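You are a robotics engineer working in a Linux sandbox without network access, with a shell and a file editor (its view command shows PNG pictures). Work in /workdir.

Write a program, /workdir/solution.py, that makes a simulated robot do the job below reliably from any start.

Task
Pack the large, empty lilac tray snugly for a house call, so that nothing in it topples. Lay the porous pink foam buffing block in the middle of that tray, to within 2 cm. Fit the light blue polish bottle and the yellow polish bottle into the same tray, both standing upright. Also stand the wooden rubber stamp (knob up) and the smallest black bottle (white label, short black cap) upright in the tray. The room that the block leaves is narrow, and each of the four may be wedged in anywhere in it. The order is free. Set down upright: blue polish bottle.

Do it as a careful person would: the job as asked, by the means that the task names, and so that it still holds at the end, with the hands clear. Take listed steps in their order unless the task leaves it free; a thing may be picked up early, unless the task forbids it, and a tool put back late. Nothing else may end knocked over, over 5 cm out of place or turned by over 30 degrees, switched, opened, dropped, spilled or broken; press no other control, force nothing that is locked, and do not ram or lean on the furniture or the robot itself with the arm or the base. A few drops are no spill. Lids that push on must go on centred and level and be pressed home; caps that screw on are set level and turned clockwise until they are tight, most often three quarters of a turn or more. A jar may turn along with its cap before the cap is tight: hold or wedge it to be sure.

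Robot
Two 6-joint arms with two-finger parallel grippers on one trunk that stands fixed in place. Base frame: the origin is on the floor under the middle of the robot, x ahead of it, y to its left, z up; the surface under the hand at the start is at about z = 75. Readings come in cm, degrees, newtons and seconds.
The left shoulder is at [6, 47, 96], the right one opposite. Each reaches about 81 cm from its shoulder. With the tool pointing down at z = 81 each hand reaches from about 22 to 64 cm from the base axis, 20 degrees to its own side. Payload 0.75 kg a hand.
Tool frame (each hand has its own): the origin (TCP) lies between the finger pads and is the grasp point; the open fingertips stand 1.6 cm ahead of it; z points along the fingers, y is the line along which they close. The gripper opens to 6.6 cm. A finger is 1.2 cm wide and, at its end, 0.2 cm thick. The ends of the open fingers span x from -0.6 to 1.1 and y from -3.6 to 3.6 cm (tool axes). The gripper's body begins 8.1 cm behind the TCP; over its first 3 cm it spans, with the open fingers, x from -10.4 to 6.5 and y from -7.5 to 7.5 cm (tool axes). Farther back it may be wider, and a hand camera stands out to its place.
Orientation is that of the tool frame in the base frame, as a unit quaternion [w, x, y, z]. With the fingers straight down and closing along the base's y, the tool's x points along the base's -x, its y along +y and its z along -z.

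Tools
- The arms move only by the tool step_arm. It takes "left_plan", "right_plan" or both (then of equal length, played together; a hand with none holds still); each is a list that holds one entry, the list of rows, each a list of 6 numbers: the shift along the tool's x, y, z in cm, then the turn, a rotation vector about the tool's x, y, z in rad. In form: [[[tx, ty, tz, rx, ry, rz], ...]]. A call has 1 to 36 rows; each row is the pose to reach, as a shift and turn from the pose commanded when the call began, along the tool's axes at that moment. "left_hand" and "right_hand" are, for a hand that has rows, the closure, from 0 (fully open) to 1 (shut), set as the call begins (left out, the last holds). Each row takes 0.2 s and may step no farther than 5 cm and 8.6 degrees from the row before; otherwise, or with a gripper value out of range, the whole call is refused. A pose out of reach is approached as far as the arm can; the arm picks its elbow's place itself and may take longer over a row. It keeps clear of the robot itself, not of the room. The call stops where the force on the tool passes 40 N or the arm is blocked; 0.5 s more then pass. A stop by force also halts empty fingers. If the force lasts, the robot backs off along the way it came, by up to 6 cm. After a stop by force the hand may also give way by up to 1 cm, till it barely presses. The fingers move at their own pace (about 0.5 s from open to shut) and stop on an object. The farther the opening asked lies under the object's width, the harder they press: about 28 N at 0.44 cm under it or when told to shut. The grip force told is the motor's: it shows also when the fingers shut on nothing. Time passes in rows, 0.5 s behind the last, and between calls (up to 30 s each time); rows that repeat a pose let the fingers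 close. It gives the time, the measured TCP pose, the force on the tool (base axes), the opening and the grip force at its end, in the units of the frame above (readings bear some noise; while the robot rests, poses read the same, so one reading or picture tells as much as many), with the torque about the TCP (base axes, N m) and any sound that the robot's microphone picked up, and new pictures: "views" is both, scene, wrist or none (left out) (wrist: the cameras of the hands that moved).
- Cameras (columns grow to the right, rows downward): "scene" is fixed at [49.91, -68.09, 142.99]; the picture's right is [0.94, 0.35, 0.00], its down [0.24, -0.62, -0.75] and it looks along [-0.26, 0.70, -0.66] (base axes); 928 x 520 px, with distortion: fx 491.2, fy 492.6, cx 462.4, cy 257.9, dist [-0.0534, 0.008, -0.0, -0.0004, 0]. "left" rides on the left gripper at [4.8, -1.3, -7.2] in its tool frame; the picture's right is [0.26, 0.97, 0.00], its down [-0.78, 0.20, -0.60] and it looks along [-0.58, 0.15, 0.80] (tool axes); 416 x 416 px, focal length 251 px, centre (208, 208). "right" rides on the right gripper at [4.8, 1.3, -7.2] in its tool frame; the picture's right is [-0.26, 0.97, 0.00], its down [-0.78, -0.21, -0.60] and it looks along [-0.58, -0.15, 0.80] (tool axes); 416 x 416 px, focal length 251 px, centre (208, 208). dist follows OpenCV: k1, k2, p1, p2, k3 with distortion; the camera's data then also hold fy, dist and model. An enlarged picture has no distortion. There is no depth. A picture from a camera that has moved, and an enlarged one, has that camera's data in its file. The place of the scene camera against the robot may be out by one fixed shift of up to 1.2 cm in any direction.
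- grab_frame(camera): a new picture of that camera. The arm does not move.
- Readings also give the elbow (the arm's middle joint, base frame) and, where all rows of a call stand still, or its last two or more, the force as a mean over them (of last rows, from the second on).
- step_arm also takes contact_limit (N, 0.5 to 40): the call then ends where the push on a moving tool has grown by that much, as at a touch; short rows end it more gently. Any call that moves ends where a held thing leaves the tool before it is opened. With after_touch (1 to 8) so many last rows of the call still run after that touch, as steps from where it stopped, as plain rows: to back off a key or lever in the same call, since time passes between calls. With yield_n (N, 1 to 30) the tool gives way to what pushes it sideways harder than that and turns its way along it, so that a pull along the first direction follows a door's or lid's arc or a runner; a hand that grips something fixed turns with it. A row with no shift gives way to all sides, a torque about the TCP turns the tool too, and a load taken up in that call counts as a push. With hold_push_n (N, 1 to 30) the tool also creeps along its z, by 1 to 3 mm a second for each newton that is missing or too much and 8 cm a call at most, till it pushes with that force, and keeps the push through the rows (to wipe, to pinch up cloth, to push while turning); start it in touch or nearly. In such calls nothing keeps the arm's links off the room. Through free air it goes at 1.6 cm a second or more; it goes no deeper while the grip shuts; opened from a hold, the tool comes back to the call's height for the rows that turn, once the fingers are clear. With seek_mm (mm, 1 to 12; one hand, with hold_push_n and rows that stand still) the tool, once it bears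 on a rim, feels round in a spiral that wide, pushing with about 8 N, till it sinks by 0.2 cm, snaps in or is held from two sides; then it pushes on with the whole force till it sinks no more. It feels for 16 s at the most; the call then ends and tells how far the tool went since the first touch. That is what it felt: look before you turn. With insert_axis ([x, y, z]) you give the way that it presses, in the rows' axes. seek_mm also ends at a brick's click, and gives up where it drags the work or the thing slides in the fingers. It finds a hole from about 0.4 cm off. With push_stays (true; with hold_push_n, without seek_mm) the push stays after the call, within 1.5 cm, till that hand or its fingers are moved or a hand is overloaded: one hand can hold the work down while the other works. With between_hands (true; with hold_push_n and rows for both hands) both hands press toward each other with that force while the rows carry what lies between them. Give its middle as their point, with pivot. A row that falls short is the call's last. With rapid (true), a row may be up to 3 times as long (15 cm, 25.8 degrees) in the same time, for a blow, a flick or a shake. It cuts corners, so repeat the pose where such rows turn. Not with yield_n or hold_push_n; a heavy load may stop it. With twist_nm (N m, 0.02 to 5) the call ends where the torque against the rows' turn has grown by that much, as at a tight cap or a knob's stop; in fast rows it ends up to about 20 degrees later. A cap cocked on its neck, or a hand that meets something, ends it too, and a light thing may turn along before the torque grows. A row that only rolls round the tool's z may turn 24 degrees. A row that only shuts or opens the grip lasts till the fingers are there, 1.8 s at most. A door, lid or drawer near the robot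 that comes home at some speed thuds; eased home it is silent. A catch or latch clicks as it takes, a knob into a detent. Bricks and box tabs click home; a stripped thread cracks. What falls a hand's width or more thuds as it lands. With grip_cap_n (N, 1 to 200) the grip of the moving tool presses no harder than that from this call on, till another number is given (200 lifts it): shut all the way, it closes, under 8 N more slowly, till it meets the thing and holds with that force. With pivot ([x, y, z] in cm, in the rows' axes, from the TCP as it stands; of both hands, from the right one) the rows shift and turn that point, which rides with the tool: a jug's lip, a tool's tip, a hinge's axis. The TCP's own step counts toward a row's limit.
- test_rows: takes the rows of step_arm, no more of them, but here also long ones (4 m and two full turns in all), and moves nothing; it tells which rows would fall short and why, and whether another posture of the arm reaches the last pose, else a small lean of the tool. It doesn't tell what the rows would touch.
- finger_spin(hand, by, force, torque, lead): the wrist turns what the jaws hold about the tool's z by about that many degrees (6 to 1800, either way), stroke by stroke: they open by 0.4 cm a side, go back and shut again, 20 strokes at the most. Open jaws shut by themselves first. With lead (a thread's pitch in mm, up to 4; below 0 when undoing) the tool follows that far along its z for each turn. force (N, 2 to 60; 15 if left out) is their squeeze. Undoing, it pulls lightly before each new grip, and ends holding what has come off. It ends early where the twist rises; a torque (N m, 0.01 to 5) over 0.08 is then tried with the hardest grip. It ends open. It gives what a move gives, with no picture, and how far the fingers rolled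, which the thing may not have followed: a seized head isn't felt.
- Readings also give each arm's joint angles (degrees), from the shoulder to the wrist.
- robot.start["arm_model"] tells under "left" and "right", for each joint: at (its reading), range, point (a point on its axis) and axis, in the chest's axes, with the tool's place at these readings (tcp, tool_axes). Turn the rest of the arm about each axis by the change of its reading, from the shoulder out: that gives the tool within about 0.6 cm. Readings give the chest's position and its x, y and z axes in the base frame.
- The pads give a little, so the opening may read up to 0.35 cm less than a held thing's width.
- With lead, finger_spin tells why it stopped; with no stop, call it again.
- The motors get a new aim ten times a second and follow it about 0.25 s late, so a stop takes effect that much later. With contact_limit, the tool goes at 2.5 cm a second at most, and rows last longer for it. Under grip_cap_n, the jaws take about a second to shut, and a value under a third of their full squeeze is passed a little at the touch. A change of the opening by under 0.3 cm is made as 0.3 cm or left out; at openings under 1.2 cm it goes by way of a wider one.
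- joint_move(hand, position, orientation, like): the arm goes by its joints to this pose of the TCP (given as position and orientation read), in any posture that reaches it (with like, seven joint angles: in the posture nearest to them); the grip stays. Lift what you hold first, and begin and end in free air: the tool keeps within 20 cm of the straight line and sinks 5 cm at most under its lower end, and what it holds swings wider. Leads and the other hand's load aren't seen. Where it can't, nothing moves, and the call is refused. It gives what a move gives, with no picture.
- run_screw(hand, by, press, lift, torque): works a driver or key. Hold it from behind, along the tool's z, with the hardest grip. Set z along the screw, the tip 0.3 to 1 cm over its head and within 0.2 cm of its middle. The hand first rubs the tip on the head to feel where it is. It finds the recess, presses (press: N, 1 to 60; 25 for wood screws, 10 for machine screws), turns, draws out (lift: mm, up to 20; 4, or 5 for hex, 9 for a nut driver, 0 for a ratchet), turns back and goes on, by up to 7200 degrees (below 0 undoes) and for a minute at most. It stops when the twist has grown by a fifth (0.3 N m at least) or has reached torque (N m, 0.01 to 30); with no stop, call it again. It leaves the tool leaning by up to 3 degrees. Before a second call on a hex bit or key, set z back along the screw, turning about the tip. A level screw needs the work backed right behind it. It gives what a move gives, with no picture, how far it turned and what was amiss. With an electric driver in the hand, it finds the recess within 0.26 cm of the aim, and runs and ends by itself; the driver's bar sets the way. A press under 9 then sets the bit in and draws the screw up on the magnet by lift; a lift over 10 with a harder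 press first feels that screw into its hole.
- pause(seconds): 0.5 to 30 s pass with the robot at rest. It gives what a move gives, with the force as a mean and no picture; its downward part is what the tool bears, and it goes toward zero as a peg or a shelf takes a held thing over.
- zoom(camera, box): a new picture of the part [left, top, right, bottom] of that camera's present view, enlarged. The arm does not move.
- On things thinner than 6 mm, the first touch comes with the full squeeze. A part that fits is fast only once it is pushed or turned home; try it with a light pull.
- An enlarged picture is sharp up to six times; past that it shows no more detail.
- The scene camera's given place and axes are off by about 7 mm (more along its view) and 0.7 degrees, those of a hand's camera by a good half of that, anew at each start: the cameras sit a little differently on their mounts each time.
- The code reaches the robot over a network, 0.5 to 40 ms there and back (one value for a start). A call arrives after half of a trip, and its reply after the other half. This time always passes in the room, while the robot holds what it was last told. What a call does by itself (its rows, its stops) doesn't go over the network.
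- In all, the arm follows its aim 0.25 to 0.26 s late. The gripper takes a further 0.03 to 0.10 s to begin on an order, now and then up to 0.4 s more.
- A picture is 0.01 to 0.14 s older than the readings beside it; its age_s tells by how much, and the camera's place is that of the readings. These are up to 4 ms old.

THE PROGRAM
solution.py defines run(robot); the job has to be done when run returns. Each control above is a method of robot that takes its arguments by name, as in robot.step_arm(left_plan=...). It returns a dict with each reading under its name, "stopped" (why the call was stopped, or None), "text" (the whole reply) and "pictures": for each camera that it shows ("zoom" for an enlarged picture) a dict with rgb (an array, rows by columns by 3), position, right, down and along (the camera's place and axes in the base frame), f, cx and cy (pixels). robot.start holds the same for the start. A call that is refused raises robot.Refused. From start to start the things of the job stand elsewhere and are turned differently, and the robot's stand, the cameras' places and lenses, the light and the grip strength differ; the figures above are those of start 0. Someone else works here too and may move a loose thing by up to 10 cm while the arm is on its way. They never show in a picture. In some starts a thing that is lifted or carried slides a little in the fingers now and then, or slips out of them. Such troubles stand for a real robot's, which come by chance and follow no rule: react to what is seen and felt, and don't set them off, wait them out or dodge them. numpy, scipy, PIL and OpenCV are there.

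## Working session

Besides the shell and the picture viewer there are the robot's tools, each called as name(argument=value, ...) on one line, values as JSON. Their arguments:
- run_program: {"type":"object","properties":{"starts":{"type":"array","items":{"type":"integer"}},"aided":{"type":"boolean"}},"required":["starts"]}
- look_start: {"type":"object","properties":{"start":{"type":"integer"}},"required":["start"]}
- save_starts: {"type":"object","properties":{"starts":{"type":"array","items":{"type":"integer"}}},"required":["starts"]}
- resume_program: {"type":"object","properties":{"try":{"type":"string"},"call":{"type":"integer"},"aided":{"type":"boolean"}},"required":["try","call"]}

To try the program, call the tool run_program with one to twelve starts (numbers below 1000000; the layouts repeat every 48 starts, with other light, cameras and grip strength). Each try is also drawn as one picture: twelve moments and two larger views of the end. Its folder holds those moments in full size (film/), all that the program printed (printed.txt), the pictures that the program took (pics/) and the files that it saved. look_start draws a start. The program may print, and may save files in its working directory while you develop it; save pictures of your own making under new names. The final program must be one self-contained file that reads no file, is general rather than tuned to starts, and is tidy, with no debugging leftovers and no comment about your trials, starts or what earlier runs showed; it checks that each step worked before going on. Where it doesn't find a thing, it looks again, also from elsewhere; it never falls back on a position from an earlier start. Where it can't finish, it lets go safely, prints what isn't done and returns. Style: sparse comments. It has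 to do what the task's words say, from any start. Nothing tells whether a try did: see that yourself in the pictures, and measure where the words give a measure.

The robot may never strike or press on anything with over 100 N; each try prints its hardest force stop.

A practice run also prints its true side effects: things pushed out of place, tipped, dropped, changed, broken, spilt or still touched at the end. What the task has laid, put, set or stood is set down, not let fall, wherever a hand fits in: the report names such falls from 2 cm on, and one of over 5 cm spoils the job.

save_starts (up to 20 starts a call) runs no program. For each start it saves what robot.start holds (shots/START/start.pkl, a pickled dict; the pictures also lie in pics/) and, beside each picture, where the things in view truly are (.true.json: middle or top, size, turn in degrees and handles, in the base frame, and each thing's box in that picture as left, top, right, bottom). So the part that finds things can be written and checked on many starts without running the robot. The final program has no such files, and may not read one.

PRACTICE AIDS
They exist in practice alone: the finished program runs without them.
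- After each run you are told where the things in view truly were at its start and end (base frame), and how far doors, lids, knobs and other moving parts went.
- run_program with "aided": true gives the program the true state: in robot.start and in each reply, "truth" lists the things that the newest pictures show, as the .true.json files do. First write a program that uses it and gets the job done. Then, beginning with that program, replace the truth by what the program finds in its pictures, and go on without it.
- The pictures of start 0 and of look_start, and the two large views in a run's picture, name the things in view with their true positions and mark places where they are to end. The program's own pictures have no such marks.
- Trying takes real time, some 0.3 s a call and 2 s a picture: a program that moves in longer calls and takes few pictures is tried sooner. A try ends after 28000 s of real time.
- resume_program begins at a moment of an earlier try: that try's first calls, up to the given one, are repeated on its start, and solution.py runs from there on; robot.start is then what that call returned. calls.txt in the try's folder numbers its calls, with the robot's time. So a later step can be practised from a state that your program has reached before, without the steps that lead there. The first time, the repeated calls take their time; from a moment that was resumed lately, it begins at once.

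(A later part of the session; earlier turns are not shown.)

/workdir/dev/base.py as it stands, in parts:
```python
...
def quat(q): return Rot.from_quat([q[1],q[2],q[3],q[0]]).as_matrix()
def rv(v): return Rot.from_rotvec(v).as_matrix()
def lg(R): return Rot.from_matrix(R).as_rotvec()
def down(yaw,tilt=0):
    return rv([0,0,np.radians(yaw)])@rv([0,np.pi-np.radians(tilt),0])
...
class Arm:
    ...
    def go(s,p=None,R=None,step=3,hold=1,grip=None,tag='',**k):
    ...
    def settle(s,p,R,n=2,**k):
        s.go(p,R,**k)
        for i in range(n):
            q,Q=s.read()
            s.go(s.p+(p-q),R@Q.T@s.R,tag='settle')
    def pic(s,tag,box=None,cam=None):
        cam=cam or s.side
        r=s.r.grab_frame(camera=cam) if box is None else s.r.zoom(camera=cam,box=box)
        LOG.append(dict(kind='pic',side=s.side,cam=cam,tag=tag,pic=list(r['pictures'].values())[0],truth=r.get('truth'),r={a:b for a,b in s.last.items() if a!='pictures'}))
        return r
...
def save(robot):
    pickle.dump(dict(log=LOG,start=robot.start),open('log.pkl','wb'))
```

```bash
cd /workdir; cat > dev/mont.py <<'E'
import sys,pickle,cv2,numpy as np
def mont(ims,out='/tmp/a.png',cols=4,size=416,labels=None):
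    h=max(int(i.shape[0]*size/i.shape[1]) for i in ims)
    rows=(len(ims)+cols-1)//cols
    M=np.zeros((rows*h,cols*size,3),np.uint8)
    for k,i in enumerate(ims):
        j=cv2.resize(i,(size,int(i.shape[0]*size/i.shape[1])),interpolation=cv2.INTER_AREA if size<i.shape[1] else cv2.INTER_CUBIC)
        if labels: cv2.putText(j,str(labels[k]),(3,14),0,.45,(255,255,0),1)
        M[k//cols*h:k//cols*h+j.shape[0],k%cols*size:(k%cols+1)*size]=j
    cv2.imwrite(out,M[...,::-1])
E
python3 - <<'E'
import sys;sys.path.insert(0,'dev')
from mont import *
from base import *
L=pickle.load(open('runs/004_start0/log.pkl','rb'))['log']
P=[l for l in L if l['kind']=='pic' and not l['tag'].endswith(('down','shut'))]
mont([l['pic']['rgb'] for l in P],labels=[l['tag'] for l in P],cols=5,size=380)
np.set_printoptions(precision=2,suppress=True,linewidth=200)
for l in L:
    if l['kind']=='go' and l['tag'].startswith('small'):
        r=l['r'];print(l['p'],np.array(r['left_position']),np.array(r['left_position'])-l['p'],np.degrees(lg(quat(r['left_orientation'])@l['R'].T)),r['left_joint angles'],r['left_contact_force'])
E
```

```text
[29.5 10.2 86. ] [29.2  10.46 85.06] [-0.3   0.26 -0.94] [1.26 0.57 0.  ] [57.6, 25.2, 0.0, 96.1, -0.1, 60.1, 57.7] [-2.1, 1.7, -5.8]
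[29.7 10.2 86. ] [29.46 10.4  85.24] [-0.24  0.2  -0.76] [1.15 0.46 0.  ] [57.4, 25.2, 0.0, 95.8, -0.1, 60.3, 57.4] [-4.1, 3.4, -6.4]
[29.9 10.2 86. ] [29.71 10.41 85.35] [-0.19  0.21 -0.65] [0.92 0.34 0.  ] [57.1, 25.2, 0.0, 95.5, -0.1, 60.3, 57.2] [-4.6, 6.2, -5.2]
[30.1 10.2 86. ] [29.93 10.38 85.49] [-0.17  0.18 -0.51] [0.8  0.23 0.  ] [56.9, 25.2, 0.0, 95.2, -0.1, 60.5, 56.9] [-4.2, 6.2, -3.1]
[30.3 10.2 86. ] [30.2  10.35 85.64] [-0.1   0.15 -0.36] [0.46 0.23 0.  ] [56.6, 25.1, 0.0, 94.9, -0.1, 60.6, 56.6] [-4.6, 6.0, -3.1]
[30.5 10.2 86. ] [30.36 10.33 85.74] [-0.14  0.13 -0.26] [0.46 0.11 0.  ] [56.5, 25.2, 0.0, 94.6, -0.1, 60.7, 56.5] [-6.1, 9.0, -2.7]
[30.3 10.2 86. ] [30.38 10.33 85.75] [ 0.08  0.13 -0.25] [0.46 0.11 0.  ] [56.4, 25.2, 0.0, 94.6, -0.1, 60.7, 56.4] [-0.4, 0.8, 0.3]
[30.1 10.2 86. ] [30.33 10.3  85.75] [ 0.23  0.1  -0.25] [0.46 0.11 0.  ] [56.5, 25.1, 0.0, 94.6, -0.1, 60.7, 56.5] [4.5, -6.1, -0.2]
[29.9 10.2 86. ] [30.08 10.21 85.74] [ 0.18  0.01 -0.26] [0.46 0.23 0.11] [56.8, 25.1, 0.0, 94.7, -0.1, 60.7, 56.9] [6.9, -7.8, 1.0]
[29.7 10.2 86. ] [29.9  10.3  85.55] [ 0.2   0.1  -0.45] [0.69 0.34 0.11] [57.0, 25.1, 0.0, 95.1, -0.1, 60.5, 57.0] [6.7, -8.3, -0.1]
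[29.5 10.2 86. ] [29.72 10.22 85.55] [ 0.22  0.02 -0.45] [0.69 0.34 0.11] [57.2, 25.1, 0.0, 95.1, -0.1, 60.5, 57.3] [7.0, -8.7, -0.7]
[29.3 10.2 86. ] [29.51 10.28 85.42] [ 0.21  0.08 -0.58] [0.92 0.46 0.  ] [57.4, 25.1, 0.0, 95.5, -0.1, 60.4, 57.5] [7.1, -10.6, -1.7]
[29.1 10.2 86. ] [29.27 10.34 85.24] [ 0.17  0.14 -0.76] [1.15 0.46 0.  ] [57.6, 25.1, 0.0, 95.9, -0.1, 60.2, 57.7] [8.7, -11.0, -2.3]
[28.9 10.2 86. ] [29.08 10.36 85.17] [ 0.18  0.16 -0.83] [1.15 0.57 0.  ] [57.9, 25.1, 0.0, 96.1, -0.1, 60.2, 57.9] [9.0, -12.6, -2.4]
[28.7 10.2 86. ] [28.86 10.39 85.07] [ 0.16  0.19 -0.93] [1.26 0.69 0.  ] [58.1, 25.0, 0.0, 96.4, -0.1, 60.1, 58.1] [9.1, -13.6, -3.9]
[28.5 10.2 86. ] [28.67 10.35 85.04] [ 0.17  0.15 -0.96] [1.26 0.69 0.11] [58.3, 24.9, 0.0, 96.6, -0.1, 60.0, 58.4] [9.4, -14.2, -3.4]
[28.7 10.2 86. ] [28.67 10.35 85.05] [-0.03  0.15 -0.95] [1.26 0.69 0.11] [58.3, 24.9, 0.0, 96.6, -0.1, 60.0, 58.4] [3.2, -7.9, -4.0]
[28.9 10.2 86. ] [28.75 10.39 85.07] [-0.15  0.19 -0.93] [1.26 0.69 0.  ] [58.2, 24.9, 0.0, 96.6, -0.1, 60.0, 58.2] [3.1, -5.3, -4.5]
[29.1 10.2 86. ] [28.87 10.45 85.11] [-0.23  0.25 -0.89] [1.26 0.69 0.  ] [58.0, 24.9, 0.0, 96.6, -0.1, 60.1, 58.0] [-2.2, 2.5, -6.9]
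[29.3 10.2 86. ] [29.14 10.42 85.25] [-0.16  0.22 -0.75] [1.15 0.46 0.  ] [57.7, 24.9, 0.0, 96.2, -0.1, 60.1, 57.7] [-2.8, 4.7, -5.6]
[29.3 10.4 86. ] [29.21 10.46 85.28] [-0.09  0.06 -0.72] [1.15 0.46 0.  ] [57.6, 24.8, 0.0, 96.2, -0.1, 60.1, 57.6] [7.3, -11.6, -2.7]
[29.3 10.6 86. ] [29.19 10.76 85.05] [-0.11  0.16 -0.95] [1.26 0.69 0.  ] [57.5, 24.8, 0.0, 96.7, -0.1, 60.0, 57.5] [8.2, -14.3, -3.3]
[29.3 10.8 86. ] [29.19 10.87 85.07] [-0.11  0.07 -0.93] [1.26 0.69 0.  ] [57.3, 24.6, 0.0, 97.0, -0.1, 59.8, 57.4] [8.2, -14.2, -3.7]
[29.3 11.  86. ] [29.22 11.08 85.1 ] [-0.08  0.08 -0.9 ] [1.26 0.57 0.  ] [57.2, 24.3, 0.0, 97.6, -0.1, 59.6, 57.2] [7.8, -15.0, -3.7]
[29.3 11.2 86. ] [29.25 11.25 85.07] [-0.05  0.05 -0.93] [1.15 0.57 0.  ] [57.0, 24.1, 0.0, 97.9, -0.1, 59.4, 57.1] [8.3, -15.0, -3.8]
[29.3 11.4 86. ] [29.29 11.43 85.04] [-0.01  0.03 -0.96] [1.15 0.57 0.  ] [56.9, 24.0, 0.0, 98.2, -0.1, 59.2, 56.9] [8.1, -13.8, -3.6]
[29.3 11.2 86. ] [29.29 11.43 85.05] [-0.01  0.23 -0.95] [1.15 0.57 0.  ] [56.9, 23.9, 0.0, 98.3, -0.1, 59.2, 56.9] [4.1, -6.3, -4.2]
[29.3 11.  86. ] [29.25 11.36 85.09] [-0.05  0.36 -0.91] [1.15 0.57 0.11] [56.9, 23.9, 0.0, 98.2, -0.1, 59.2, 57.0] [-2.2, 3.8, -6.1]
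[29.3 10.8 86. ] [29.32 11.13 85.28] [ 0.02  0.33 -0.72] [0.92 0.34 0.11] [57.0, 23.9, 0.0, 97.8, -0.1, 59.3, 57.1] [-1.9, 5.7, -5.4]
[29.3 10.6 86. ] [29.29 10.86 85.5 ] [-0.01  0.26 -0.5 ] [0.69 0.34 0.  ] [57.3, 23.9, 0.0, 97.3, -0.1, 59.6, 57.3] [-2.8, 7.0, -3.6]
[29.3 10.4 86. ] [29.26 10.61 85.68] [-0.04  0.21 -0.32] [0.57 0.23 0.  ] [57.5, 23.9, 0.0, 96.9, -0.1, 59.9, 57.5] [-5.5, 8.6, -3.5]
[29.3 10.2 86. ] [29.29 10.47 85.87] [-0.01  0.27 -0.13] [0.34 0.11 0.  ] [57.5, 23.9, 0.0, 96.5, -0.1, 60.0, 57.6] [-5.4, 9.0, -2.3]
[29.3 10.  86. ] [29.44 10.16 86.17] [0.14 0.16 0.17] [ 0.   -0.11  0.  ] [57.6, 23.9, 0.0, 95.9, -0.1, 60.2, 57.6] [-7.5, 12.6, -1.1]
[29.3  9.8 86. ] [29.4  10.01 86.32] [0.1  0.21 0.32] [ 0.   -0.23  0.  ] [57.7, 23.9, 0.0, 95.5, -0.1, 60.5, 57.8] [-6.8, 11.8, -0.7]
[29.3  9.6 86. ] [29.4   9.84 86.3 ] [0.1  0.24 0.3 ] [-0.11 -0.23 -0.  ] [57.9, 24.1, 0.0, 95.1, -0.1, 60.6, 57.9] [-7.8, 13.0, -0.1]
[29.3  9.4 86. ] [29.38  9.52 86.25] [0.08 0.12 0.25] [-0.11 -0.23 -0.  ] [58.1, 24.6, 0.0, 94.5, -0.1, 60.8, 58.1] [-7.6, 13.8, -0.4]
[29.3  9.6 86. ] [29.38  9.51 86.25] [ 0.08 -0.09  0.25] [-0.11 -0.23 -0.  ] [58.1, 24.6, 0.0, 94.4, -0.1, 60.8, 58.1] [-1.4, 0.7, 2.1]
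[29.3  9.8 86. ] [29.38  9.53 86.23] [ 0.08 -0.27  0.23] [ 0.   -0.23  0.  ] [58.1, 24.6, 0.0, 94.5, -0.1, 60.8, 58.1] [3.3, -6.4, 2.9]
[29.3 10.  86. ] [29.32  9.89 85.91] [ 0.02 -0.11 -0.09] [0.34 0.11 0.  ] [57.9, 24.6, 0.0, 95.1, -0.1, 60.6, 57.9] [4.0, -7.0, 1.2]
[29.3 10.2 86. ] [29.28 10.06 85.8 ] [-0.02 -0.14 -0.2 ] [0.57 0.23 0.  ] [57.8, 24.6, 0.0, 95.4, -0.1, 60.6, 57.8] [4.4, -9.2, 1.1]
[29.3 10.2 86.2] [29.28 10.08 85.8 ] [-0.02 -0.12 -0.4 ] [0.57 0.23 0.  ] [57.8, 24.6, 0.0, 95.4, -0.1, 60.6, 57.8] [2.4, -5.6, -0.5]
[29.3 10.2 86.4] [29.27 10.13 85.81] [-0.03 -0.07 -0.59] [0.69 0.34 0.  ] [57.8, 24.6, 0.0, 95.4, -0.1, 60.7, 57.8] [3.9, -6.8, -2.3]
[29.3 10.2 86.6] [29.22 10.2  85.83] [-0.08  0.   -0.77] [0.92 0.34 0.  ] [57.8, 24.6, 0.0, 95.5, -0.1, 61.0, 57.8] [2.9, -7.5, -5.1]
[29.3 10.2 86.8] [29.17 10.33 85.83] [-0.13  0.13 -0.97] [1.26 0.57 0.  ] [57.8, 24.6, 0.0, 95.5, -0.1, 61.3, 57.8] [3.7, -4.6, -7.0]
[29.3 10.2 87. ] [29.14 10.38 85.85] [-0.16  0.18 -1.15] [1.26 0.69 0.  ] [57.8, 24.5, 0.0, 95.4, -0.1, 61.5, 57.8] [1.8, -4.8, -6.7]
[29.3 10.2 87.2] [29.1  10.46 85.94] [-0.2   0.26 -1.26] [1.6 0.8 0. ] [57.7, 24.5, 0.0, 95.4, -0.1, 61.9, 57.8] [0.3, -1.9, -8.4]
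[29.3 10.2 87. ] [29.11 10.44 85.97] [-0.19  0.24 -1.03] [1.49 0.8  0.  ] [57.7, 24.4, 0.0, 95.4, -0.1, 61.9, 57.8] [3.0, -5.3, -4.9]
[29.3 10.2 86.8] [29.19 10.35 85.97] [-0.11  0.15 -0.83] [1.26 0.57 0.  ] [57.7, 24.4, 0.0, 95.4, -0.1, 61.6, 57.8] [7.3, -11.1, -2.9]
[29.3 10.2 86.6] [29.24 10.27 85.98] [-0.06  0.07 -0.62] [1.03 0.46 0.  ] [57.7, 24.4, 0.0, 95.4, -0.1, 61.3, 57.8] [6.5, -11.2, -1.7]
[29.3 10.2 86.4] [29.26 10.22 85.95] [-0.04  0.02 -0.45] [0.8  0.34 0.  ] [57.7, 24.4, 0.0, 95.5, -0.1, 61.0, 57.8] [6.7, -10.1, -0.4]
[29.3 10.2 86.2] [29.28 10.2  85.9 ] [-0.02  0.   -0.3 ] [0.57 0.23 0.  ] [57.7, 24.3, 0.0, 95.7, -0.1, 60.6, 57.8] [5.1, -9.5, -0.4]
[29.3 10.2 86. ] [29.3  10.17 85.88] [ 0.   -0.03 -0.12] [0.46 0.11 0.  ] [57.7, 24.3, 0.0, 95.7, -0.1, 60.4, 57.8] [2.7, -4.9, 0.5]
[29.3 10.2 85.8] [29.33 10.11 85.86] [ 0.03 -0.09  0.06] [0.34 0.   0.  ] [57.7, 24.3, 0.0, 95.8, -0.1, 60.2, 57.8] [3.3, -7.0, 1.5]
[29.3 10.2 85.6] [29.35 10.1  85.77] [ 0.05 -0.1   0.17] [ 0.23 -0.11  0.  ] [57.7, 24.3, 0.0, 95.9, -0.1, 59.9, 57.8] [3.8, -6.2, 2.6]
[29.3 10.2 85.4] [29.38 10.04 85.73] [ 0.08 -0.16  0.33] [-0.11 -0.23 -0.  ] [57.7, 24.3, 0.0, 96.0, -0.1, 59.4, 57.8] [2.7, -5.2, 3.7]
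[29.3 10.2 85.2] [29.39 10.03 85.67] [ 0.09 -0.17  0.47] [-0.23 -0.34 -0.  ] [57.7, 24.4, 0.0, 96.2, -0.1, 59.2, 57.8] [3.1, -4.6, 5.1]
[29.3 10.2 85.4] [29.38 10.05 85.66] [ 0.08 -0.15  0.26] [-0.23 -0.34 -0.  ] [57.7, 24.4, 0.0, 96.2, -0.1, 59.2, 57.8] [-1.8, 3.7, -0.1]
[29.3 10.2 85.6] [29.32 10.12 85.65] [ 0.02 -0.08  0.05] [ 0.11 -0.11  0.  ] [57.7, 24.4, 0.0, 96.2, -0.1, 59.5, 57.8] [-2.3, 3.4, -0.4]
[29.3 10.2 85.8] [29.31 10.14 85.65] [ 0.01 -0.06 -0.15] [ 0.11 -0.11  0.  ] [57.7, 24.4, 0.0, 96.2, -0.1, 59.5, 57.8] [0.5, -2.1, -1.8]
[29.3 10.2 86. ] [29.25 10.29 85.65] [-0.05  0.09 -0.35] [0.46 0.11 0.  ] [57.7, 24.4, 0.0, 96.2, -0.1, 60.0, 57.8] [-1.7, 2.0, -2.7]
```

View /tmp/a.png

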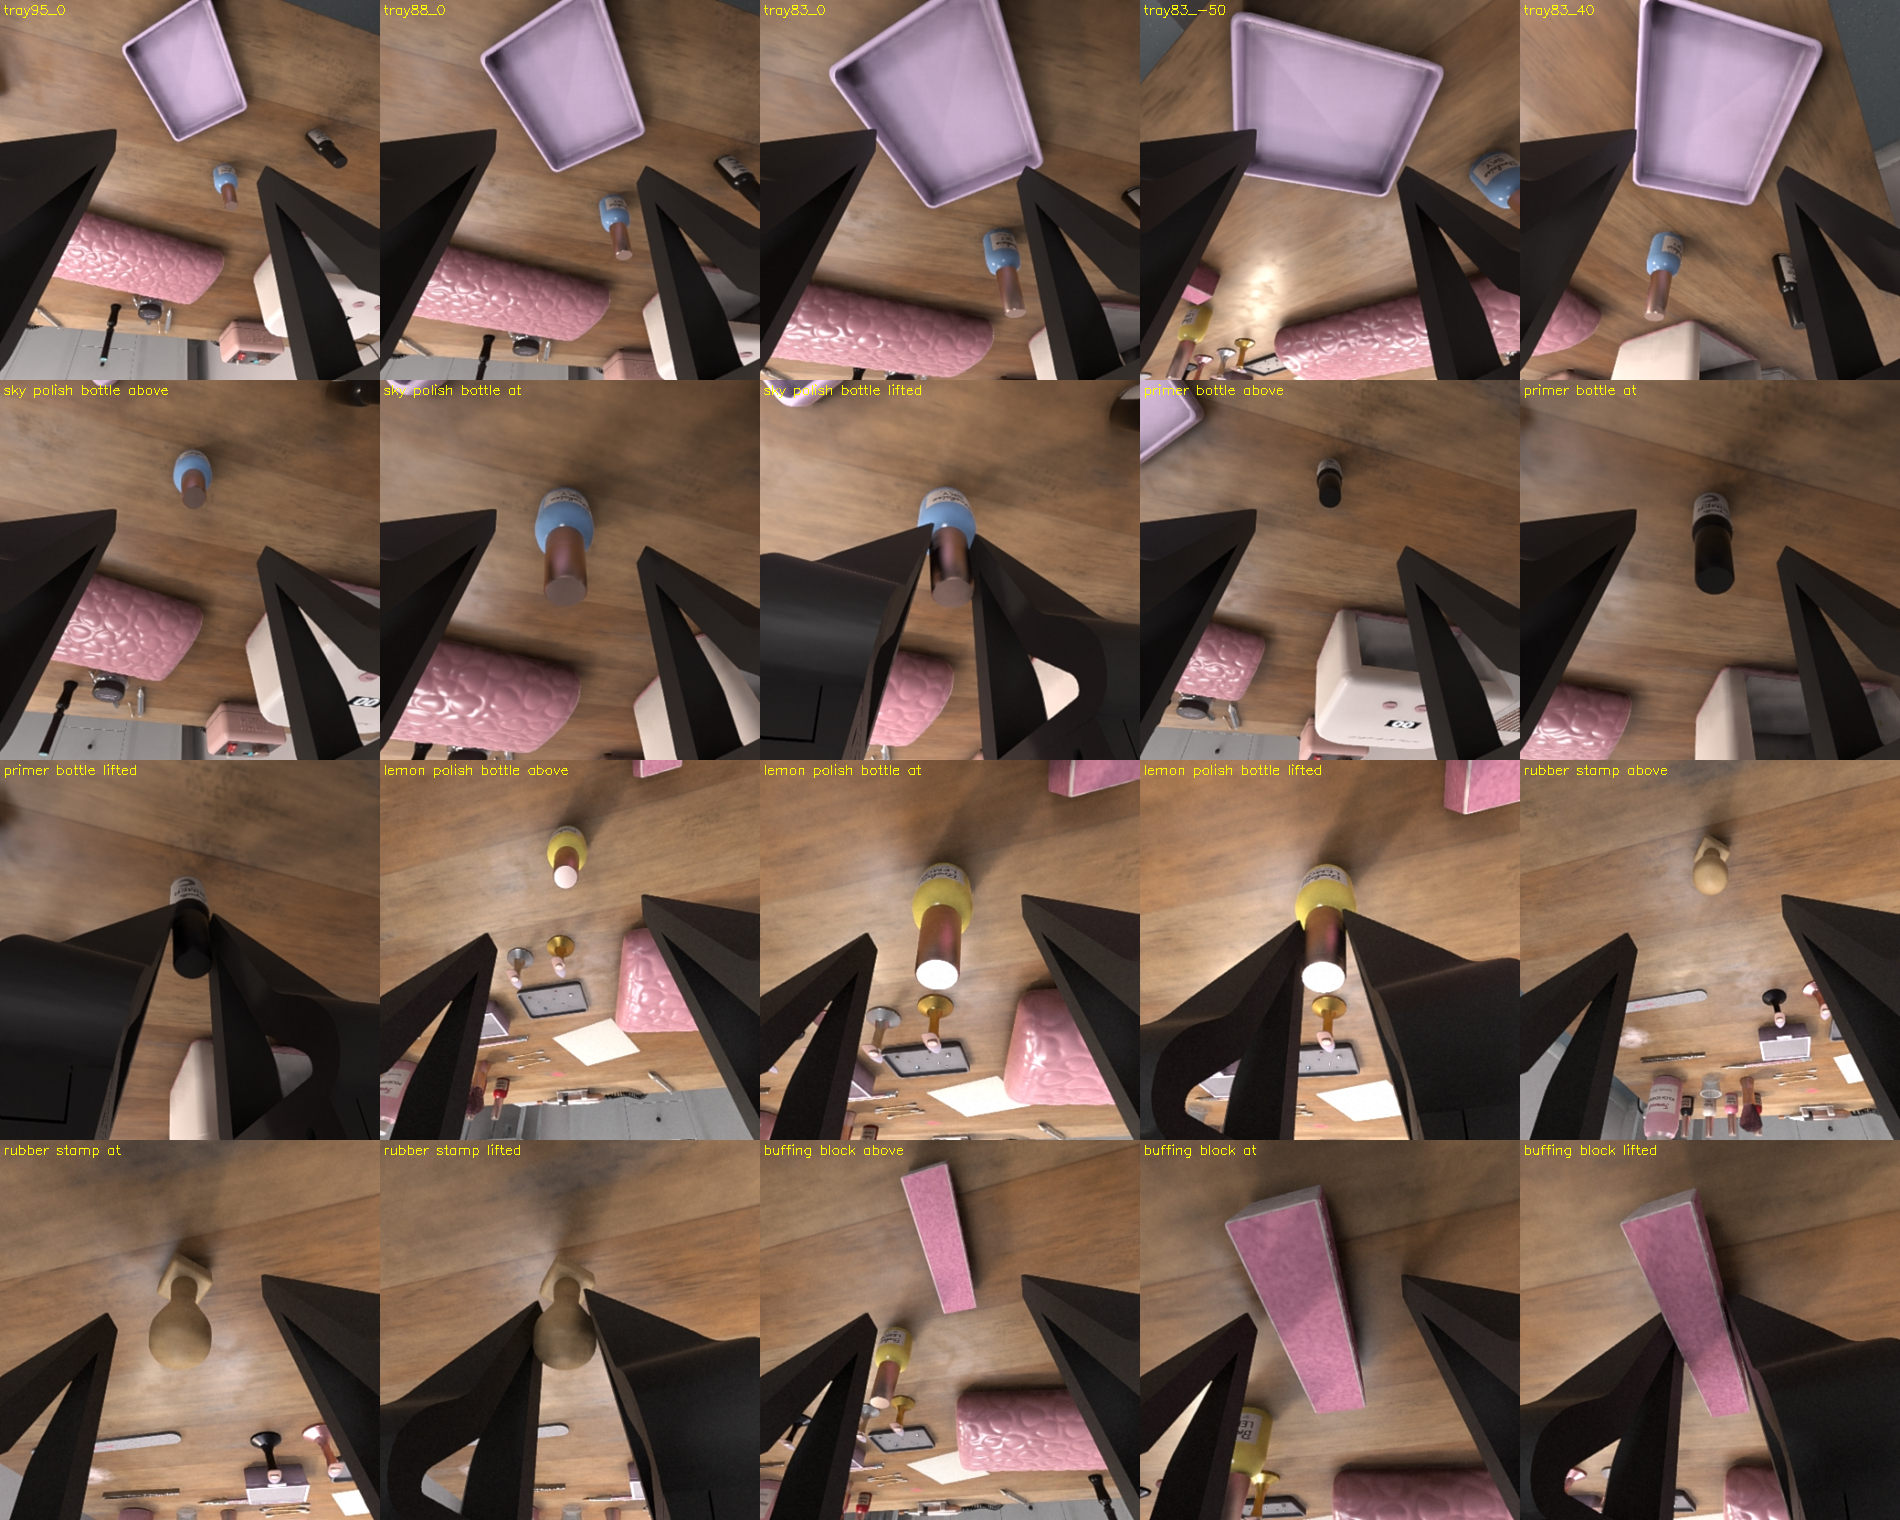

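```bash
cd /workdir; cat > dev/kin.py <<'E'
from base import *
class Kin:
    def __init__(s,start,side):
        m=start['arm_model'][side];k=[0,1,3,4,5,6];s.k=k
        C=np.array(start['chest axes']).T;o=np.array(start['chest position'])
        s.at=np.radians(m['at'])[k];s.pt=np.array(m['point'])[k]@C.T+o;s.ax=np.array(m['axis'])[k]@C.T
        s.ax/=np.linalg.norm(s.ax,axis=1)[:,None]
        s.p=C@m['tcp']+o;s.R=Rot.from_matrix(C@np.array(m['tool_axes']).T).as_matrix()
    def fk(s,q):
        R=np.eye(3);t=np.zeros(3);A=[];P=[]
        for a,p,d in zip(s.ax,s.pt,q-s.at):
            A.append(R@a);P.append(R@p+t)
            Q=rv(a*d);t=t+R@(p-Q@p);R=R@Q
        p=R@s.p+t;A=np.array(A)
        return p,R@s.R,np.r_[np.cross(A,p-np.array(P)).T,A.T]
    def ik(s,p,R,q):
        for i in range(30):
            a,B,J=s.fk(q);e=np.r_[p-a,lg(R@B.T)]
            if abs(e).max()<1e-5:break
            q=q+np.clip(np.linalg.solve(J,e),-.3,.3)
        return q
E
python3 - <<'E'
import sys;sys.path.insert(0,'dev')
from kin import *
import matplotlib
E
python3 - <<'E'
import sys;sys.path.insert(0,'dev')
from kin import *
D=pickle.load(open('runs/004_start0/log.pkl','rb'));L=D['log']
np.set_printoptions(precision=2,suppress=True,linewidth=200)
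K={s:Kin(D['start'],s) for s in['left','right']}
prev=None
for i,l in enumerate(L):
    if l['kind']=='go' and not l['tag'].startswith('small'):
        s=l['side'];r=l['r'];k=K[s];q=np.radians(r[s+'_joint angles'])[k.k]
        p,R,J=k.fk(q);qc=k.ik(l['p'],l['R'],q)
        qm=k.ik(np.array(r[s+'_position']),quat(r[s+'_orientation']),q)
        tau=(J[:3].T@np.array(r[s+'_contact_force'])/100+J[3:].T@np.array(r[s+'_torque']))
        if i<20 or i>130: print(s[0],l['tag'][:5].ljust(5),'fkerr',p-r[s+'_position'],'dq',np.degrees(q-prev if prev is not None else q*0),'e',np.degrees(qc-q),'tau',tau[:3])
        prev=q
E
```

```text
l       fkerr [ 0.01 -0.02  0.01] dq [ 0.  0.  0. -0.  0.  0.] e [ 0.05  0.94 -0.03  0.34 -0.07 -0.11] tau [-0.06 -2.06 -1.64]
l settl fkerr [-0.03  0.02 -0.03] dq [ 0.1  1.   0.2  0.4 -0.4 -0.3] e [ 0.04  0.84 -0.25  0.19  0.14  0.1 ] tau [-0.25 -1.65 -1.15]
l       fkerr [-0.    0.03 -0.02] dq [  0.    4.4   5.8  -0.3 -10.4   0.1] e [-0.05  0.31  0.85  0.24 -0.93  0.08] tau [-0.46 -2.19 -1.89]
l settl fkerr [ 0.   -0.03  0.01] dq [ 0.   0.2  1.1  0.  -1.4  0.1] e [-0.12  0.45  0.62  0.5  -0.46  0.13] tau [ 0.44 -2.19 -1.97]
l       fkerr [ 0.01 -0.01 -0.03] dq [-0.2  4.6  1.8  0.1 -6.5 -0.2] e [ 0.15  0.32  0.93  0.15 -0.81  0.17] tau [ 0.28 -2.5  -2.17]
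l settl fkerr [-0.04 -0.   -0.02] dq [ 0.1  0.4  1.1  0.  -1.1  0.5] e [ 0.16  0.38  0.61  0.4  -0.42 -0.14] tau [ 0.07 -2.13 -1.99]
l       fkerr [-0.02 -0.01  0.01] dq [  0.1   0.    0.   -0.4   0.3 -49.6] e [-0.05 -0.08 -0.18  0.51  0.01 -0.7 ] tau [-0.65  1.89  3.69]
l settl fkerr [-0.02  0.03 -0.02] dq [ 0.   0.  -0.1  0.4  0.  -1. ] e [-0.04 -0.16 -0.25  0.58  0.02 -0.32] tau [-0.15  1.49  3.13]
l       fkerr [ 0.01 -0.01  0.01] dq [ 0.   0.  -0.1  0.   0.  89.8] e [-0.05 -0.08  0.03  0.16 -0.05  0.47] tau [0.25 1.37 3.02]
l settl fkerr [-0.03 -0.02  0.03] dq [ 0.   0.   0.   0.2 -0.1  0.9] e [-0.11 -0.21  0.11  0.15 -0.1   0.13] tau [ 0.26 -0.69 -2.04]
l       fkerr [0.04 0.01 0.02] dq [ -0.1  -1.8  -1.2  -0.2   4.6 -40.1] e [ 0.05 -1.29 -0.37  0.15  0.1  -0.32] tau [-0.47  3.42  2.72]
r close fkerr [-0.03 -0.02 -0.02] dq [-0.2  0.   0.1  0.  -0.1 -0.2] e [-0.18  0.69  0.01 -1.64  0.26  1.28] tau [ 0.09 -1.81 -0.94]
r       fkerr [-0.05 -0.02 -0.04] dq [ 0.  -4.  -0.6  0.   6.8  0.1] e [-0.18 -1.01 -0.68 -1.43  0.45  0.92] tau [0.06 2.85 2.23]
r       fkerr [-0.02 -0.04 -0.01] dq [ 0.   3.8  0.4  0.  -6.4 -0.1] e [-0.18  0.89  0.21 -1.64 -0.14  1.28] tau [-0.05 -2.34 -2.71]
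r       fkerr [-0.04 -0.02 -0.01] dq [ 0.   0.   0.1  0.1 -0.1  0. ] e [-0.18  0.89  0.11 -1.74 -0.04  1.28] tau [ 0.33 -1.91 -2.04]
r       fkerr [ 0.01 -0.02 -0.  ] dq [ -0.4 -13.1  -4.8  -0.2  19.9  -0.3] e [ 0.22 -1.02 -0.93 -1.09  0.91  0.96] tau [0.29 2.66 2.36]
r       fkerr [-0.    0.04 -0.02] dq [-0.5 -4.  -2.8  0.9  6.1 -0.9] e [ 0.08 -1.23 -0.67 -0.99  0.54  0.53] tau [0.36 2.5  2.45]
r       fkerr [-0.01  0.04 -0.03] dq [ 41.7  36.4 -37.5  -0.6  -0.8  42. ] e [ 0.04  0.63 -0.27 -0.36  0.16  0.17] tau [-0.11  1.6   6.12]
r settl fkerr [-0.04  0.   -0.03] dq [ 0.1  0.7 -0.4 -0.6  0.4  0.5] e [ 0.03  0.62 -0.16 -0.15 -0.17 -0.16] tau [-0.41  1.42  5.78]
r       fkerr [0.03 0.03 0.02] dq [  0.    8.    2.1   0.1 -11.3  -0.1] e [-0.06  0.8   0.64  0.15 -0.41 -0.24] tau [ 0.33 -3.03 -2.86]
r settl fkerr [-0.05 -0.   -0.05] dq [ 0.   0.9  0.7  0.3 -0.8 -0.3] e [-0.1   0.72  0.53 -0.07 -0.13 -0.15] tau [ 0.15 -2.56 -1.78]
r settl fkerr [-0.03  0.03 -0.02] dq [ 0.   0.   0.   0.   0.  -0.4] e [-0.12  0.7   0.44 -0.22  0.32  0.22] tau [ 0.27 -2.75 -2.05]
r close fkerr [-0.02 -0.05 -0.07] dq [-0.1  0.2  0.1 -0.1  0.5  0.2] e [-0.02  0.5   0.34 -0.12 -0.18  0.02] tau [ 0.15 -3.31 -2.69]
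r       fkerr [-0.01  0.03 -0.  ] dq [ 0.  -1.5 -0.1  0.1  3.8 -0.2] e [-0.02 -1.7   0.08 -0.22  0.08  0.22] tau [ 0.37  2.2  -0.74]
r       fkerr [-0.01  0.02 -0.03] dq [ 0.   1.3  0.   0.  -3.4  0. ] e [-0.02  0.7   0.44 -0.22 -0.58  0.22] tau [ 0.23 -1.71  0.32]
r       fkerr [ 0.02 -0.02 -0.01] dq [ 0.   0.1  0.  -0.2  0.   0.3] e [-0.02  0.6   0.44 -0.02 -0.58 -0.08] tau [-0.55 -0.43  1.75]
r       fkerr [-0.02 -0.05 -0.07] dq [ 0.1 -7.9 -1.6  0.  11.7  0.1] e [-0.12 -1.61 -0.72 -0.02  0.59 -0.19] tau [-0.13  4.35  2.83]Traceback (most recent call last):
  File "<stdin>", line 3, in <module>
ModuleNotFoundError: No module named 'matplotlib'
```

```bash
cd /workdir; (cat dev/base.py; tail -n +2 dev/kin.py) > solution.py; cat >> solution.py <<'E'
def run(robot):
    try: main(robot)
    finally: save(robot)
def main(robot):
    L=Arm(robot,'left');R=Arm(robot,'right');S=robot.start
    g=lambda n:[t for t in S['truth'] if t['name']==n and ('centre' in t or 'top' in t)][0]
    tr=g('swab tray');tr=np.array(tr.get('centre',tr.get('top')))
    rng=np.random.default_rng(0)
    R.go([30,-30,100],down(0))
    for A in (L,R):
        sg=1 if A is L else -1
        K=Kin(S,A.side)
        sh=np.array([6,47*sg]);d=tr[:2]-sh;c=sh+d*min(1,56/np.linalg.norm(d))
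        r=robot.joint_move(hand=A.side,position=[c[0],c[1],95],orientation=[0,0,1,0]);A.p=np.array([c[0],c[1],95.]);A.R=down(0);A.last=r
        print(r[A.side+'_position'],r[A.side+'_orientation'])
        for z,yaw,tilt,gr in [(92,0,0,0),(86,0,0,0.4),(86,-60*sg,0,.6),(86,-120*sg,0,1),(86,50*sg,0,0),(88,-50*sg,20,0),(86,0,0,0)]:
            A.go([c[0],c[1],z],down(yaw,tilt),grip=gr,hold=2,tag='big');A.pic(f'tray{z}_{yaw}_{tilt}_{gr}')
        q=K.ik(A.p,A.R,np.radians(A.last[A.side+'_joint angles'])[K.k])
        v=np.zeros(6)
        for i in range(40):
            if i%4==0: v=rng.choice([-1,1],6)*rng.uniform(.1,1,6)*np.radians([.3,.9,.7,.6,.6,.6])
            q=q+v;p,Q,_=K.fk(q)
            if p[2]<84: q=q-v;v=-v;continue
            A.go(p,Q,tag='small')
        A.go([30,30*sg,100],down(0))
    if abs(tr[0]-43.3)<.2:
      for A,name in [(L,'sky polish bottle'),(L,'primer bottle'),(R,'rubber stamp')]:
        c=np.array(g(name)['centre']);sg=1 if A is L else -1
        d=c[:2]-[6,47*sg];yaw=np.degrees(np.arctan2(d[1],d[0]));d/=np.linalg.norm(d)
        A.go([*(c[:2]-d*5),95],down(yaw,40));A.settle([*(c[:2]-d*5),81],down(yaw,40),n=1)
        A.pic(name+' side');A.pic(name+' side',box=[128,110,288,300])
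        A.go([*(c[:2]-d*5),95],down(yaw,40))
E
```

```text
(no output)
```

run_program(starts=[1,4,5], aided=true)

```text
start 1: the program ran to its end; ended at 139 s after 129 calls; force stops 0; side effects: none; picture: runs/005_start1/film.png
truly, at the start (base frame, cm): buffing block middle [29.5, -1.4, 76.2], turned 0.0 degrees; swab tray top [43.3, 11.1, 75.4], turned 173.0 degrees; primer bottle middle [37.0, 32.0, 77.4], turned -90.0 degrees; rubber stamp middle [41.8, -31.9, 78.3], turned -74.0 degrees; sky polish bottle middle [45.0, 23.0, 77.4], turned -90.0 degrees; lemon polish bottle middle [45.0, -13.0, 77.4], turned -90.0 degrees; lemon brush cap middle [45.0, -13.0, 78.9], turned -90.0 degrees; sky brush cap middle [45.0, 23.0, 78.9], turned -90.0 degrees; primer brush cap middle [37.0, 32.0, 78.7], turned -90.0 degrees; practice nail middle [55.5, -16.5, 78.6], turned 0.0 degrees; swab tray middle [43.3, 11.1, 75.9], turned 173.0 degrees; gold nail stand middle [55.5, -16.5, 76.8], turned 0.0 degrees; practice nail middle [56.1, -21.7, 78.6], turned 0.0 degrees; silver nail stand middle [56.1, -21.7, 76.8], turned 0.0 degrees; practice nail middle [55.5, -26.9, 78.6], turned 0.0 degrees; ninety second button middle [57.0, 44.0, 85.0], slid to -0.0 (shut 0.0, open 0.2)
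truly, at the end (base frame, cm): buffing block middle [32.5, -9.7, 76.2], turned -1.0 degrees; swab tray top [43.3, 11.1, 75.4], turned 173.0 degrees; primer bottle middle [37.0, 32.0, 77.4], turned -90.0 degrees; rubber stamp middle [41.8, -31.9, 78.3], turned -74.0 degrees; sky polish bottle middle [45.0, 23.0, 77.4], turned -90.0 degrees; lemon polish bottle middle [45.0, -13.0, 77.4], turned -90.0 degrees; primer brush cap middle [37.0, 32.0, 78.7], turned -90.0 degrees; sky brush cap middle [45.0, 23.0, 78.9], turned -90.0 degrees; practice nail middle [56.1, -32.1, 78.6], turned 0.0 degrees; practice nail middle [55.5, -26.9, 78.6], turned 0.0 degrees; lemon brush cap middle [45.0, -13.0, 78.9], turned -90.0 degrees; black nail stand middle [56.1, -32.1, 76.8], turned 0.0 degrees; pink nail stand middle [55.5, -26.9, 76.8], turned 0.0 degrees; practice nail middle [56.1, -21.7, 78.6], turned 0.0 degrees; ninety second button middle [57.0, 44.0, 85.0], slid to -0.0 (shut 0.0, open 0.2); silver nail stand middle [56.1, -21.7, 76.8], turned 0.0 degrees
truly, parts that move: ninety second button slides from 0 (shut) to 2 (open) mm: -0 at the start, -0 to -0 on the way, -0 at the end; sixty second button slides from 0 (shut) to 2 (open) mm: -0 at the start, -0 to -0 on the way, -0 at the end; thirty second button slides from 0 (shut) to 2 (open) mm: -0 at the start, -0 to -0 on the way, -0 at the end
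[43.03, 11.58, 94.28] [-0.009, 0.001, 1.0, 0.007]
[36.29, -0.12, 94.26] [-0.004, -0.002, 1.0, -0.005]

start 4: the program ran to its end; ended at 120 s after 111 calls; force stops 0; side effects: none; picture: runs/005_start4/film.png
truly, at the start (base frame, cm): buffing block middle [31.6, -7.0, 76.2], turned 0.0 degrees; swab tray top [34.8, 6.0, 75.4], turned 28.0 degrees; primer bottle middle [37.0, 32.0, 77.4], turned -90.0 degrees; rubber stamp middle [39.5, -36.7, 78.3], turned -60.0 degrees; sky polish bottle middle [45.0, 23.0, 77.4], turned -90.0 degrees; lemon polish bottle middle [45.0, -13.0, 77.4], turned -90.0 degrees; lemon brush cap middle [45.0, -13.0, 78.9], turned -90.0 degrees; sky brush cap middle [45.0, 23.0, 78.9], turned -90.0 degrees; primer brush cap middle [37.0, 32.0, 78.7], turned -90.0 degrees; swab tray middle [34.8, 6.0, 75.9], turned 28.0 degrees; practice nail middle [55.5, -16.5, 78.6], turned 0.0 degrees; practice nail middle [56.1, -21.7, 78.6], turned 0.0 degrees; gold nail stand middle [55.5, -16.5, 76.8], turned 0.0 degrees; practice nail middle [55.5, -26.9, 78.6], turned 0.0 degrees; silver nail stand middle [56.1, -21.7, 76.8], turned 0.0 degrees; pink nail stand middle [55.5, -26.9, 76.8], turned 0.0 degrees
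truly, at the end (base frame, cm): buffing block middle [31.6, -7.0, 76.2], turned 0.0 degrees; swab tray top [34.8, 6.0, 75.4], turned 28.0 degrees; primer bottle middle [37.0, 32.0, 77.4], turned -90.0 degrees; rubber stamp middle [39.5, -36.7, 78.3], turned -60.0 degrees; sky polish bottle middle [45.0, 23.0, 77.4], turned -90.0 degrees; lemon polish bottle middle [45.0, -13.0, 77.4], turned -90.0 degrees; primer brush cap middle [37.0, 32.0, 78.7], turned -90.0 degrees; sky brush cap middle [45.0, 23.0, 78.9], turned -90.0 degrees; lemon brush cap middle [45.0, -13.0, 78.9], turned -90.0 degrees; practice nail middle [55.5, -26.9, 78.6], turned 0.0 degrees; practice nail middle [56.1, -32.1, 78.6], turned 0.0 degrees; practice nail middle [56.1, -21.7, 78.6], turned 0.0 degrees; pink nail stand middle [55.5, -26.9, 76.8], turned 0.0 degrees; swab tray middle [34.8, 6.0, 75.9], turned 28.0 degrees; black nail stand middle [56.1, -32.1, 76.8], turned 0.0 degrees; practice nail middle [55.5, -16.5, 78.6], turned 0.0 degrees
[34.63, 6.5, 94.38] [-0.007, 0.001, 1.0, 0.01]
[32.77, 1.95, 94.26] [-0.005, 0.001, 1.0, -0.005]

start 5: the program ran to its end; ended at 120 s after 111 calls; force stops 0; side effects: none; picture: runs/005_start5/film.png
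truly, at the start (base frame, cm): buffing block middle [34.5, -7.5, 76.2], turned 0.0 degrees; swab tray top [30.8, 3.9, 75.4], turned 159.0 degrees; primer bottle middle [27.0, 27.0, 77.4], turned -90.0 degrees; rubber stamp middle [38.1, -25.4, 78.3], turned -41.0 degrees; sky polish bottle middle [35.0, 18.0, 77.4], turned -90.0 degrees; lemon polish bottle middle [35.0, -18.0, 77.4], turned -90.0 degrees; lemon brush cap middle [35.0, -18.0, 78.9], turned -90.0 degrees; sky brush cap middle [35.0, 18.0, 78.9], turned -90.0 degrees; primer brush cap middle [27.0, 27.0, 78.7], turned -90.0 degrees; practice nail middle [45.5, -21.5, 78.6], turned 0.0 degrees; swab tray middle [30.8, 3.9, 75.9], turned 159.0 degrees; gold nail stand middle [45.5, -21.5, 76.8], turned 0.0 degrees; practice nail middle [46.1, -26.7, 78.6], turned 0.0 degrees; silver nail stand middle [46.1, -26.7, 76.8], turned 0.0 degrees; practice nail middle [45.5, -31.9, 78.6], turned 0.0 degrees; ninety second button middle [47.0, 39.0, 85.0], slid to -0.0 (shut 0.0, open 0.2)
truly, at the end (base frame, cm): buffing block middle [34.5, -7.5, 76.2], turned 0.0 degrees; swab tray top [30.8, 3.9, 75.4], turned 159.0 degrees; primer bottle middle [27.0, 27.0, 77.4], turned -90.0 degrees; rubber stamp middle [38.1, -25.4, 78.3], turned -41.0 degrees; sky polish bottle middle [35.0, 18.0, 77.4], turned -90.0 degrees; lemon polish bottle middle [35.0, -18.0, 77.4], turned -90.0 degrees; primer brush cap middle [27.0, 27.0, 78.7], turned -90.0 degrees; lemon brush cap middle [35.0, -18.0, 78.9], turned -90.0 degrees; sky brush cap middle [35.0, 18.0, 78.9], turned -90.0 degrees; practice nail middle [45.5, -31.9, 78.6], turned 0.0 degrees; practice nail middle [46.1, -26.7, 78.6], turned 0.0 degrees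; practice nail middle [45.5, -21.5, 78.6], turned 0.0 degrees; practice nail middle [46.1, -37.1, 78.6], turned 0.0 degrees; pink nail stand middle [45.5, -31.9, 76.8], turned 0.0 degrees; silver nail stand middle [46.1, -26.7, 76.8], turned 0.0 degrees; gold nail stand middle [45.5, -21.5, 76.8], turned 0.0 degrees
truly, parts that move: ninety second button slides from 0 (shut) to 2 (open) mm: -0 at the start, -0 to -0 on the way, -0 at the end; sixty second button slides from 0 (shut) to 2 (open) mm: -0 at the start, -0 to -0 on the way, -0 at the end
[30.6, 4.4, 94.42] [-0.007, 0.001, 1.0, 0.009]
[30.52, 3.13, 94.19] [-0.005, 0.0, 1.0, -0.008]
```

```bash
cd /workdir; python3 - <<'E'
import sys;sys.path.insert(0,'dev')
from mont import *
from kin import *
D=pickle.load(open('runs/005_start1/log.pkl','rb'));L=D['log']
P=[l for l in L if l['kind']=='pic' and l['tag'].endswith(('side'))][1::2]
mont([l['pic']['rgb'][::-1,::-1].copy() for l in P],cols=3,size=416)
np.set_printoptions(precision=2,suppress=True,linewidth=200)
for st in [1,4,5]:
  D=pickle.load(open(f'runs/005_start{st}/log.pkl','rb'));L=D['log']
  for s in ['left','right']:
    k=Kin(D['start'],s);Q=[];C=[]
    for l in L:
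        if l['kind']=='go' and l['tag']=='small' and l['side']==s:
            r=l['r'];q=np.radians(r[s+'_joint angles'])[k.k];Q.append(q);C.append(k.ik(l['p'],l['R'],q))
    Q=np.degrees(Q);C=np.degrees(C);dq=np.diff(Q,axis=0);e=(C-Q)[1:]
    print(st,s,' '.join(f"[{e[dq[:,j]<-.15,j].mean():.2f}±{e[dq[:,j]<-.15,j].std():.2f} {e[dq[:,j]>.15,j].mean():.2f}±{e[dq[:,j]>.15,j].std():.2f}]" for j in range(6)))
    if st==1 and s=='left':
        for j in (1,2,4): print(np.c_[np.diff(C,axis=0)[:,j],dq[:,j],e[:,j]].T)
E
```

```text
1 left [-0.02±0.05 0.15±0.06] [-2.78±0.23 -0.20±0.15] [-0.84±0.25 -0.25±0.28] [-0.10±0.09 0.11±0.08] [0.06±0.16 0.17±0.24] [-0.23±0.11 0.21±0.15]
[[ 0.75 -0.75  0.12  0.12  0.12  0.12 -0.63 -0.63 -0.63 -0.63  0.41  0.41  0.41  0.41 -0.55 -0.55 -0.55 -0.55  0.76  0.76  0.76  0.76 -0.28 -0.28 -0.28 -0.28  0.85  0.85  0.85  0.85 -0.59 -0.59
  -0.59 -0.59 -0.68 -0.68 -0.68 -0.68]
 [ 0.8   0.    0.    0.    0.    0.    0.    0.    0.   -0.7   0.   -0.1   0.    0.    0.    0.    0.   -0.4   0.    0.    0.    0.8   0.    0.    0.    0.    0.1   0.2   0.9   0.8   0.1  -0.1
   0.    0.   -0.5  -0.5  -0.5  -0.5 ]
 [-0.41 -1.16 -1.04 -0.93 -0.81 -0.69 -1.32 -1.96 -2.59 -2.52 -2.12 -1.61 -1.21 -0.8  -1.36 -1.91 -2.46 -2.62 -1.85 -1.09 -0.32 -0.36 -0.63 -0.91 -1.19 -1.47 -0.71 -0.06 -0.11 -0.05 -0.75 -1.24
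  -1.83 -2.42 -2.61 -2.79 -2.98 -3.16]]
[[ 0.65 -0.65 -0.53 -0.53 -0.53 -0.53 -0.48 -0.48 -0.48 -0.48 -0.16 -0.16 -0.16 -0.16  0.27  0.27  0.27  0.27 -0.57 -0.57 -0.57 -0.57  0.1   0.1   0.1   0.1   0.3   0.3   0.3   0.3  -0.7  -0.7
  -0.7  -0.7  -0.52 -0.52 -0.52 -0.52]
 [ 0.3   0.   -0.1  -0.4  -0.9  -0.2  -0.4  -0.9   0.   -0.2  -0.1  -0.7   0.    0.    0.   -0.1   0.    0.4   0.   -0.2  -0.1  -1.5  -0.1   0.    0.    0.    0.4   0.4   0.3   0.1  -0.1  -0.7
  -0.4  -1.   -0.4  -0.6  -0.7  -0.9 ]
 [ 0.31 -0.34 -0.77 -0.9  -0.53 -0.86 -0.93 -0.51 -0.99 -1.27 -1.32 -0.78 -0.93 -1.09 -0.82 -0.44 -0.17 -0.3  -0.86 -1.23 -1.69 -0.76 -0.56 -0.45 -0.35 -0.25 -0.35 -0.45 -0.45 -0.25 -0.85 -0.84
  -1.14 -0.84 -0.95 -0.87 -0.69 -0.31]]
[[-0.45  0.45  0.53  0.53  0.53  0.53 -0.27 -0.27 -0.27 -0.27  0.34  0.34  0.34  0.34 -0.24 -0.24 -0.24 -0.24  0.53  0.53  0.53  0.53  0.17  0.17  0.17  0.17  0.4   0.4   0.4   0.4  -0.31 -0.31
  -0.31 -0.31 -0.12 -0.12 -0.12 -0.12]
 [-0.3   0.3   0.    0.5   1.1   0.2  -0.2  -0.1  -0.5  -0.1  -0.1   0.8   0.    0.    0.2   0.1   0.   -0.7   0.3   0.4   0.1   1.4   0.1   0.1   0.    0.6  -0.1   0.2   0.6   0.6  -0.1  -0.1
  -0.5  -0.1  -0.5   0.   -0.3   0.2 ]
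 [-0.28 -0.13  0.4   0.42 -0.15  0.17  0.11 -0.06  0.17  0.    0.45 -0.01  0.34  0.68  0.24 -0.11 -0.35  0.11  0.34  0.48  0.91  0.04  0.11  0.18  0.34 -0.09  0.41  0.61  0.41  0.21  0.   -0.21
  -0.01 -0.22  0.15  0.03  0.21 -0.11]]
1 right [-0.18±0.06 0.12±0.06] [-3.23±0.21 -0.37±0.02] [-0.32±0.20 -0.01±0.18] [-0.06±0.12 0.13±0.12] [-0.14±0.20 -0.19±0.15] [-0.14±0.14 0.08±0.11]
4 left [-0.10±0.02 0.13±0.08] [-2.82±0.08 -0.20±0.05] [-0.70±0.20 -0.02±0.11] [-0.05±0.11 0.16±0.12] [-0.04±0.11 0.11±0.19] [-0.16±0.13 0.06±0.16]
4 right [-0.10±0.07 0.13±0.07] [-3.03±0.13 -0.53±0.34] [-0.41±0.30 -0.21±0.19] [-0.11±0.11 0.11±0.13] [-0.07±0.31 -0.14±0.18] [-0.13±0.14 0.16±0.11]
5 left [-0.09±0.07 0.13±0.07] [-2.69±0.10 -0.22±0.27] [-0.60±0.22 -0.07±0.26] [-0.08±0.13 0.21±0.09] [-0.21±0.13 0.06±0.17] [-0.13±0.13 0.08±0.19]
5 right [-0.07±0.08 0.24±0.07] [-2.68±0.22 -0.61±0.51] [-0.58±0.38 -0.55±0.20] [-0.11±0.11 0.05±0.12] [-0.02±0.24 -0.05±0.26] [-0.12±0.16 0.14±0.15]
```

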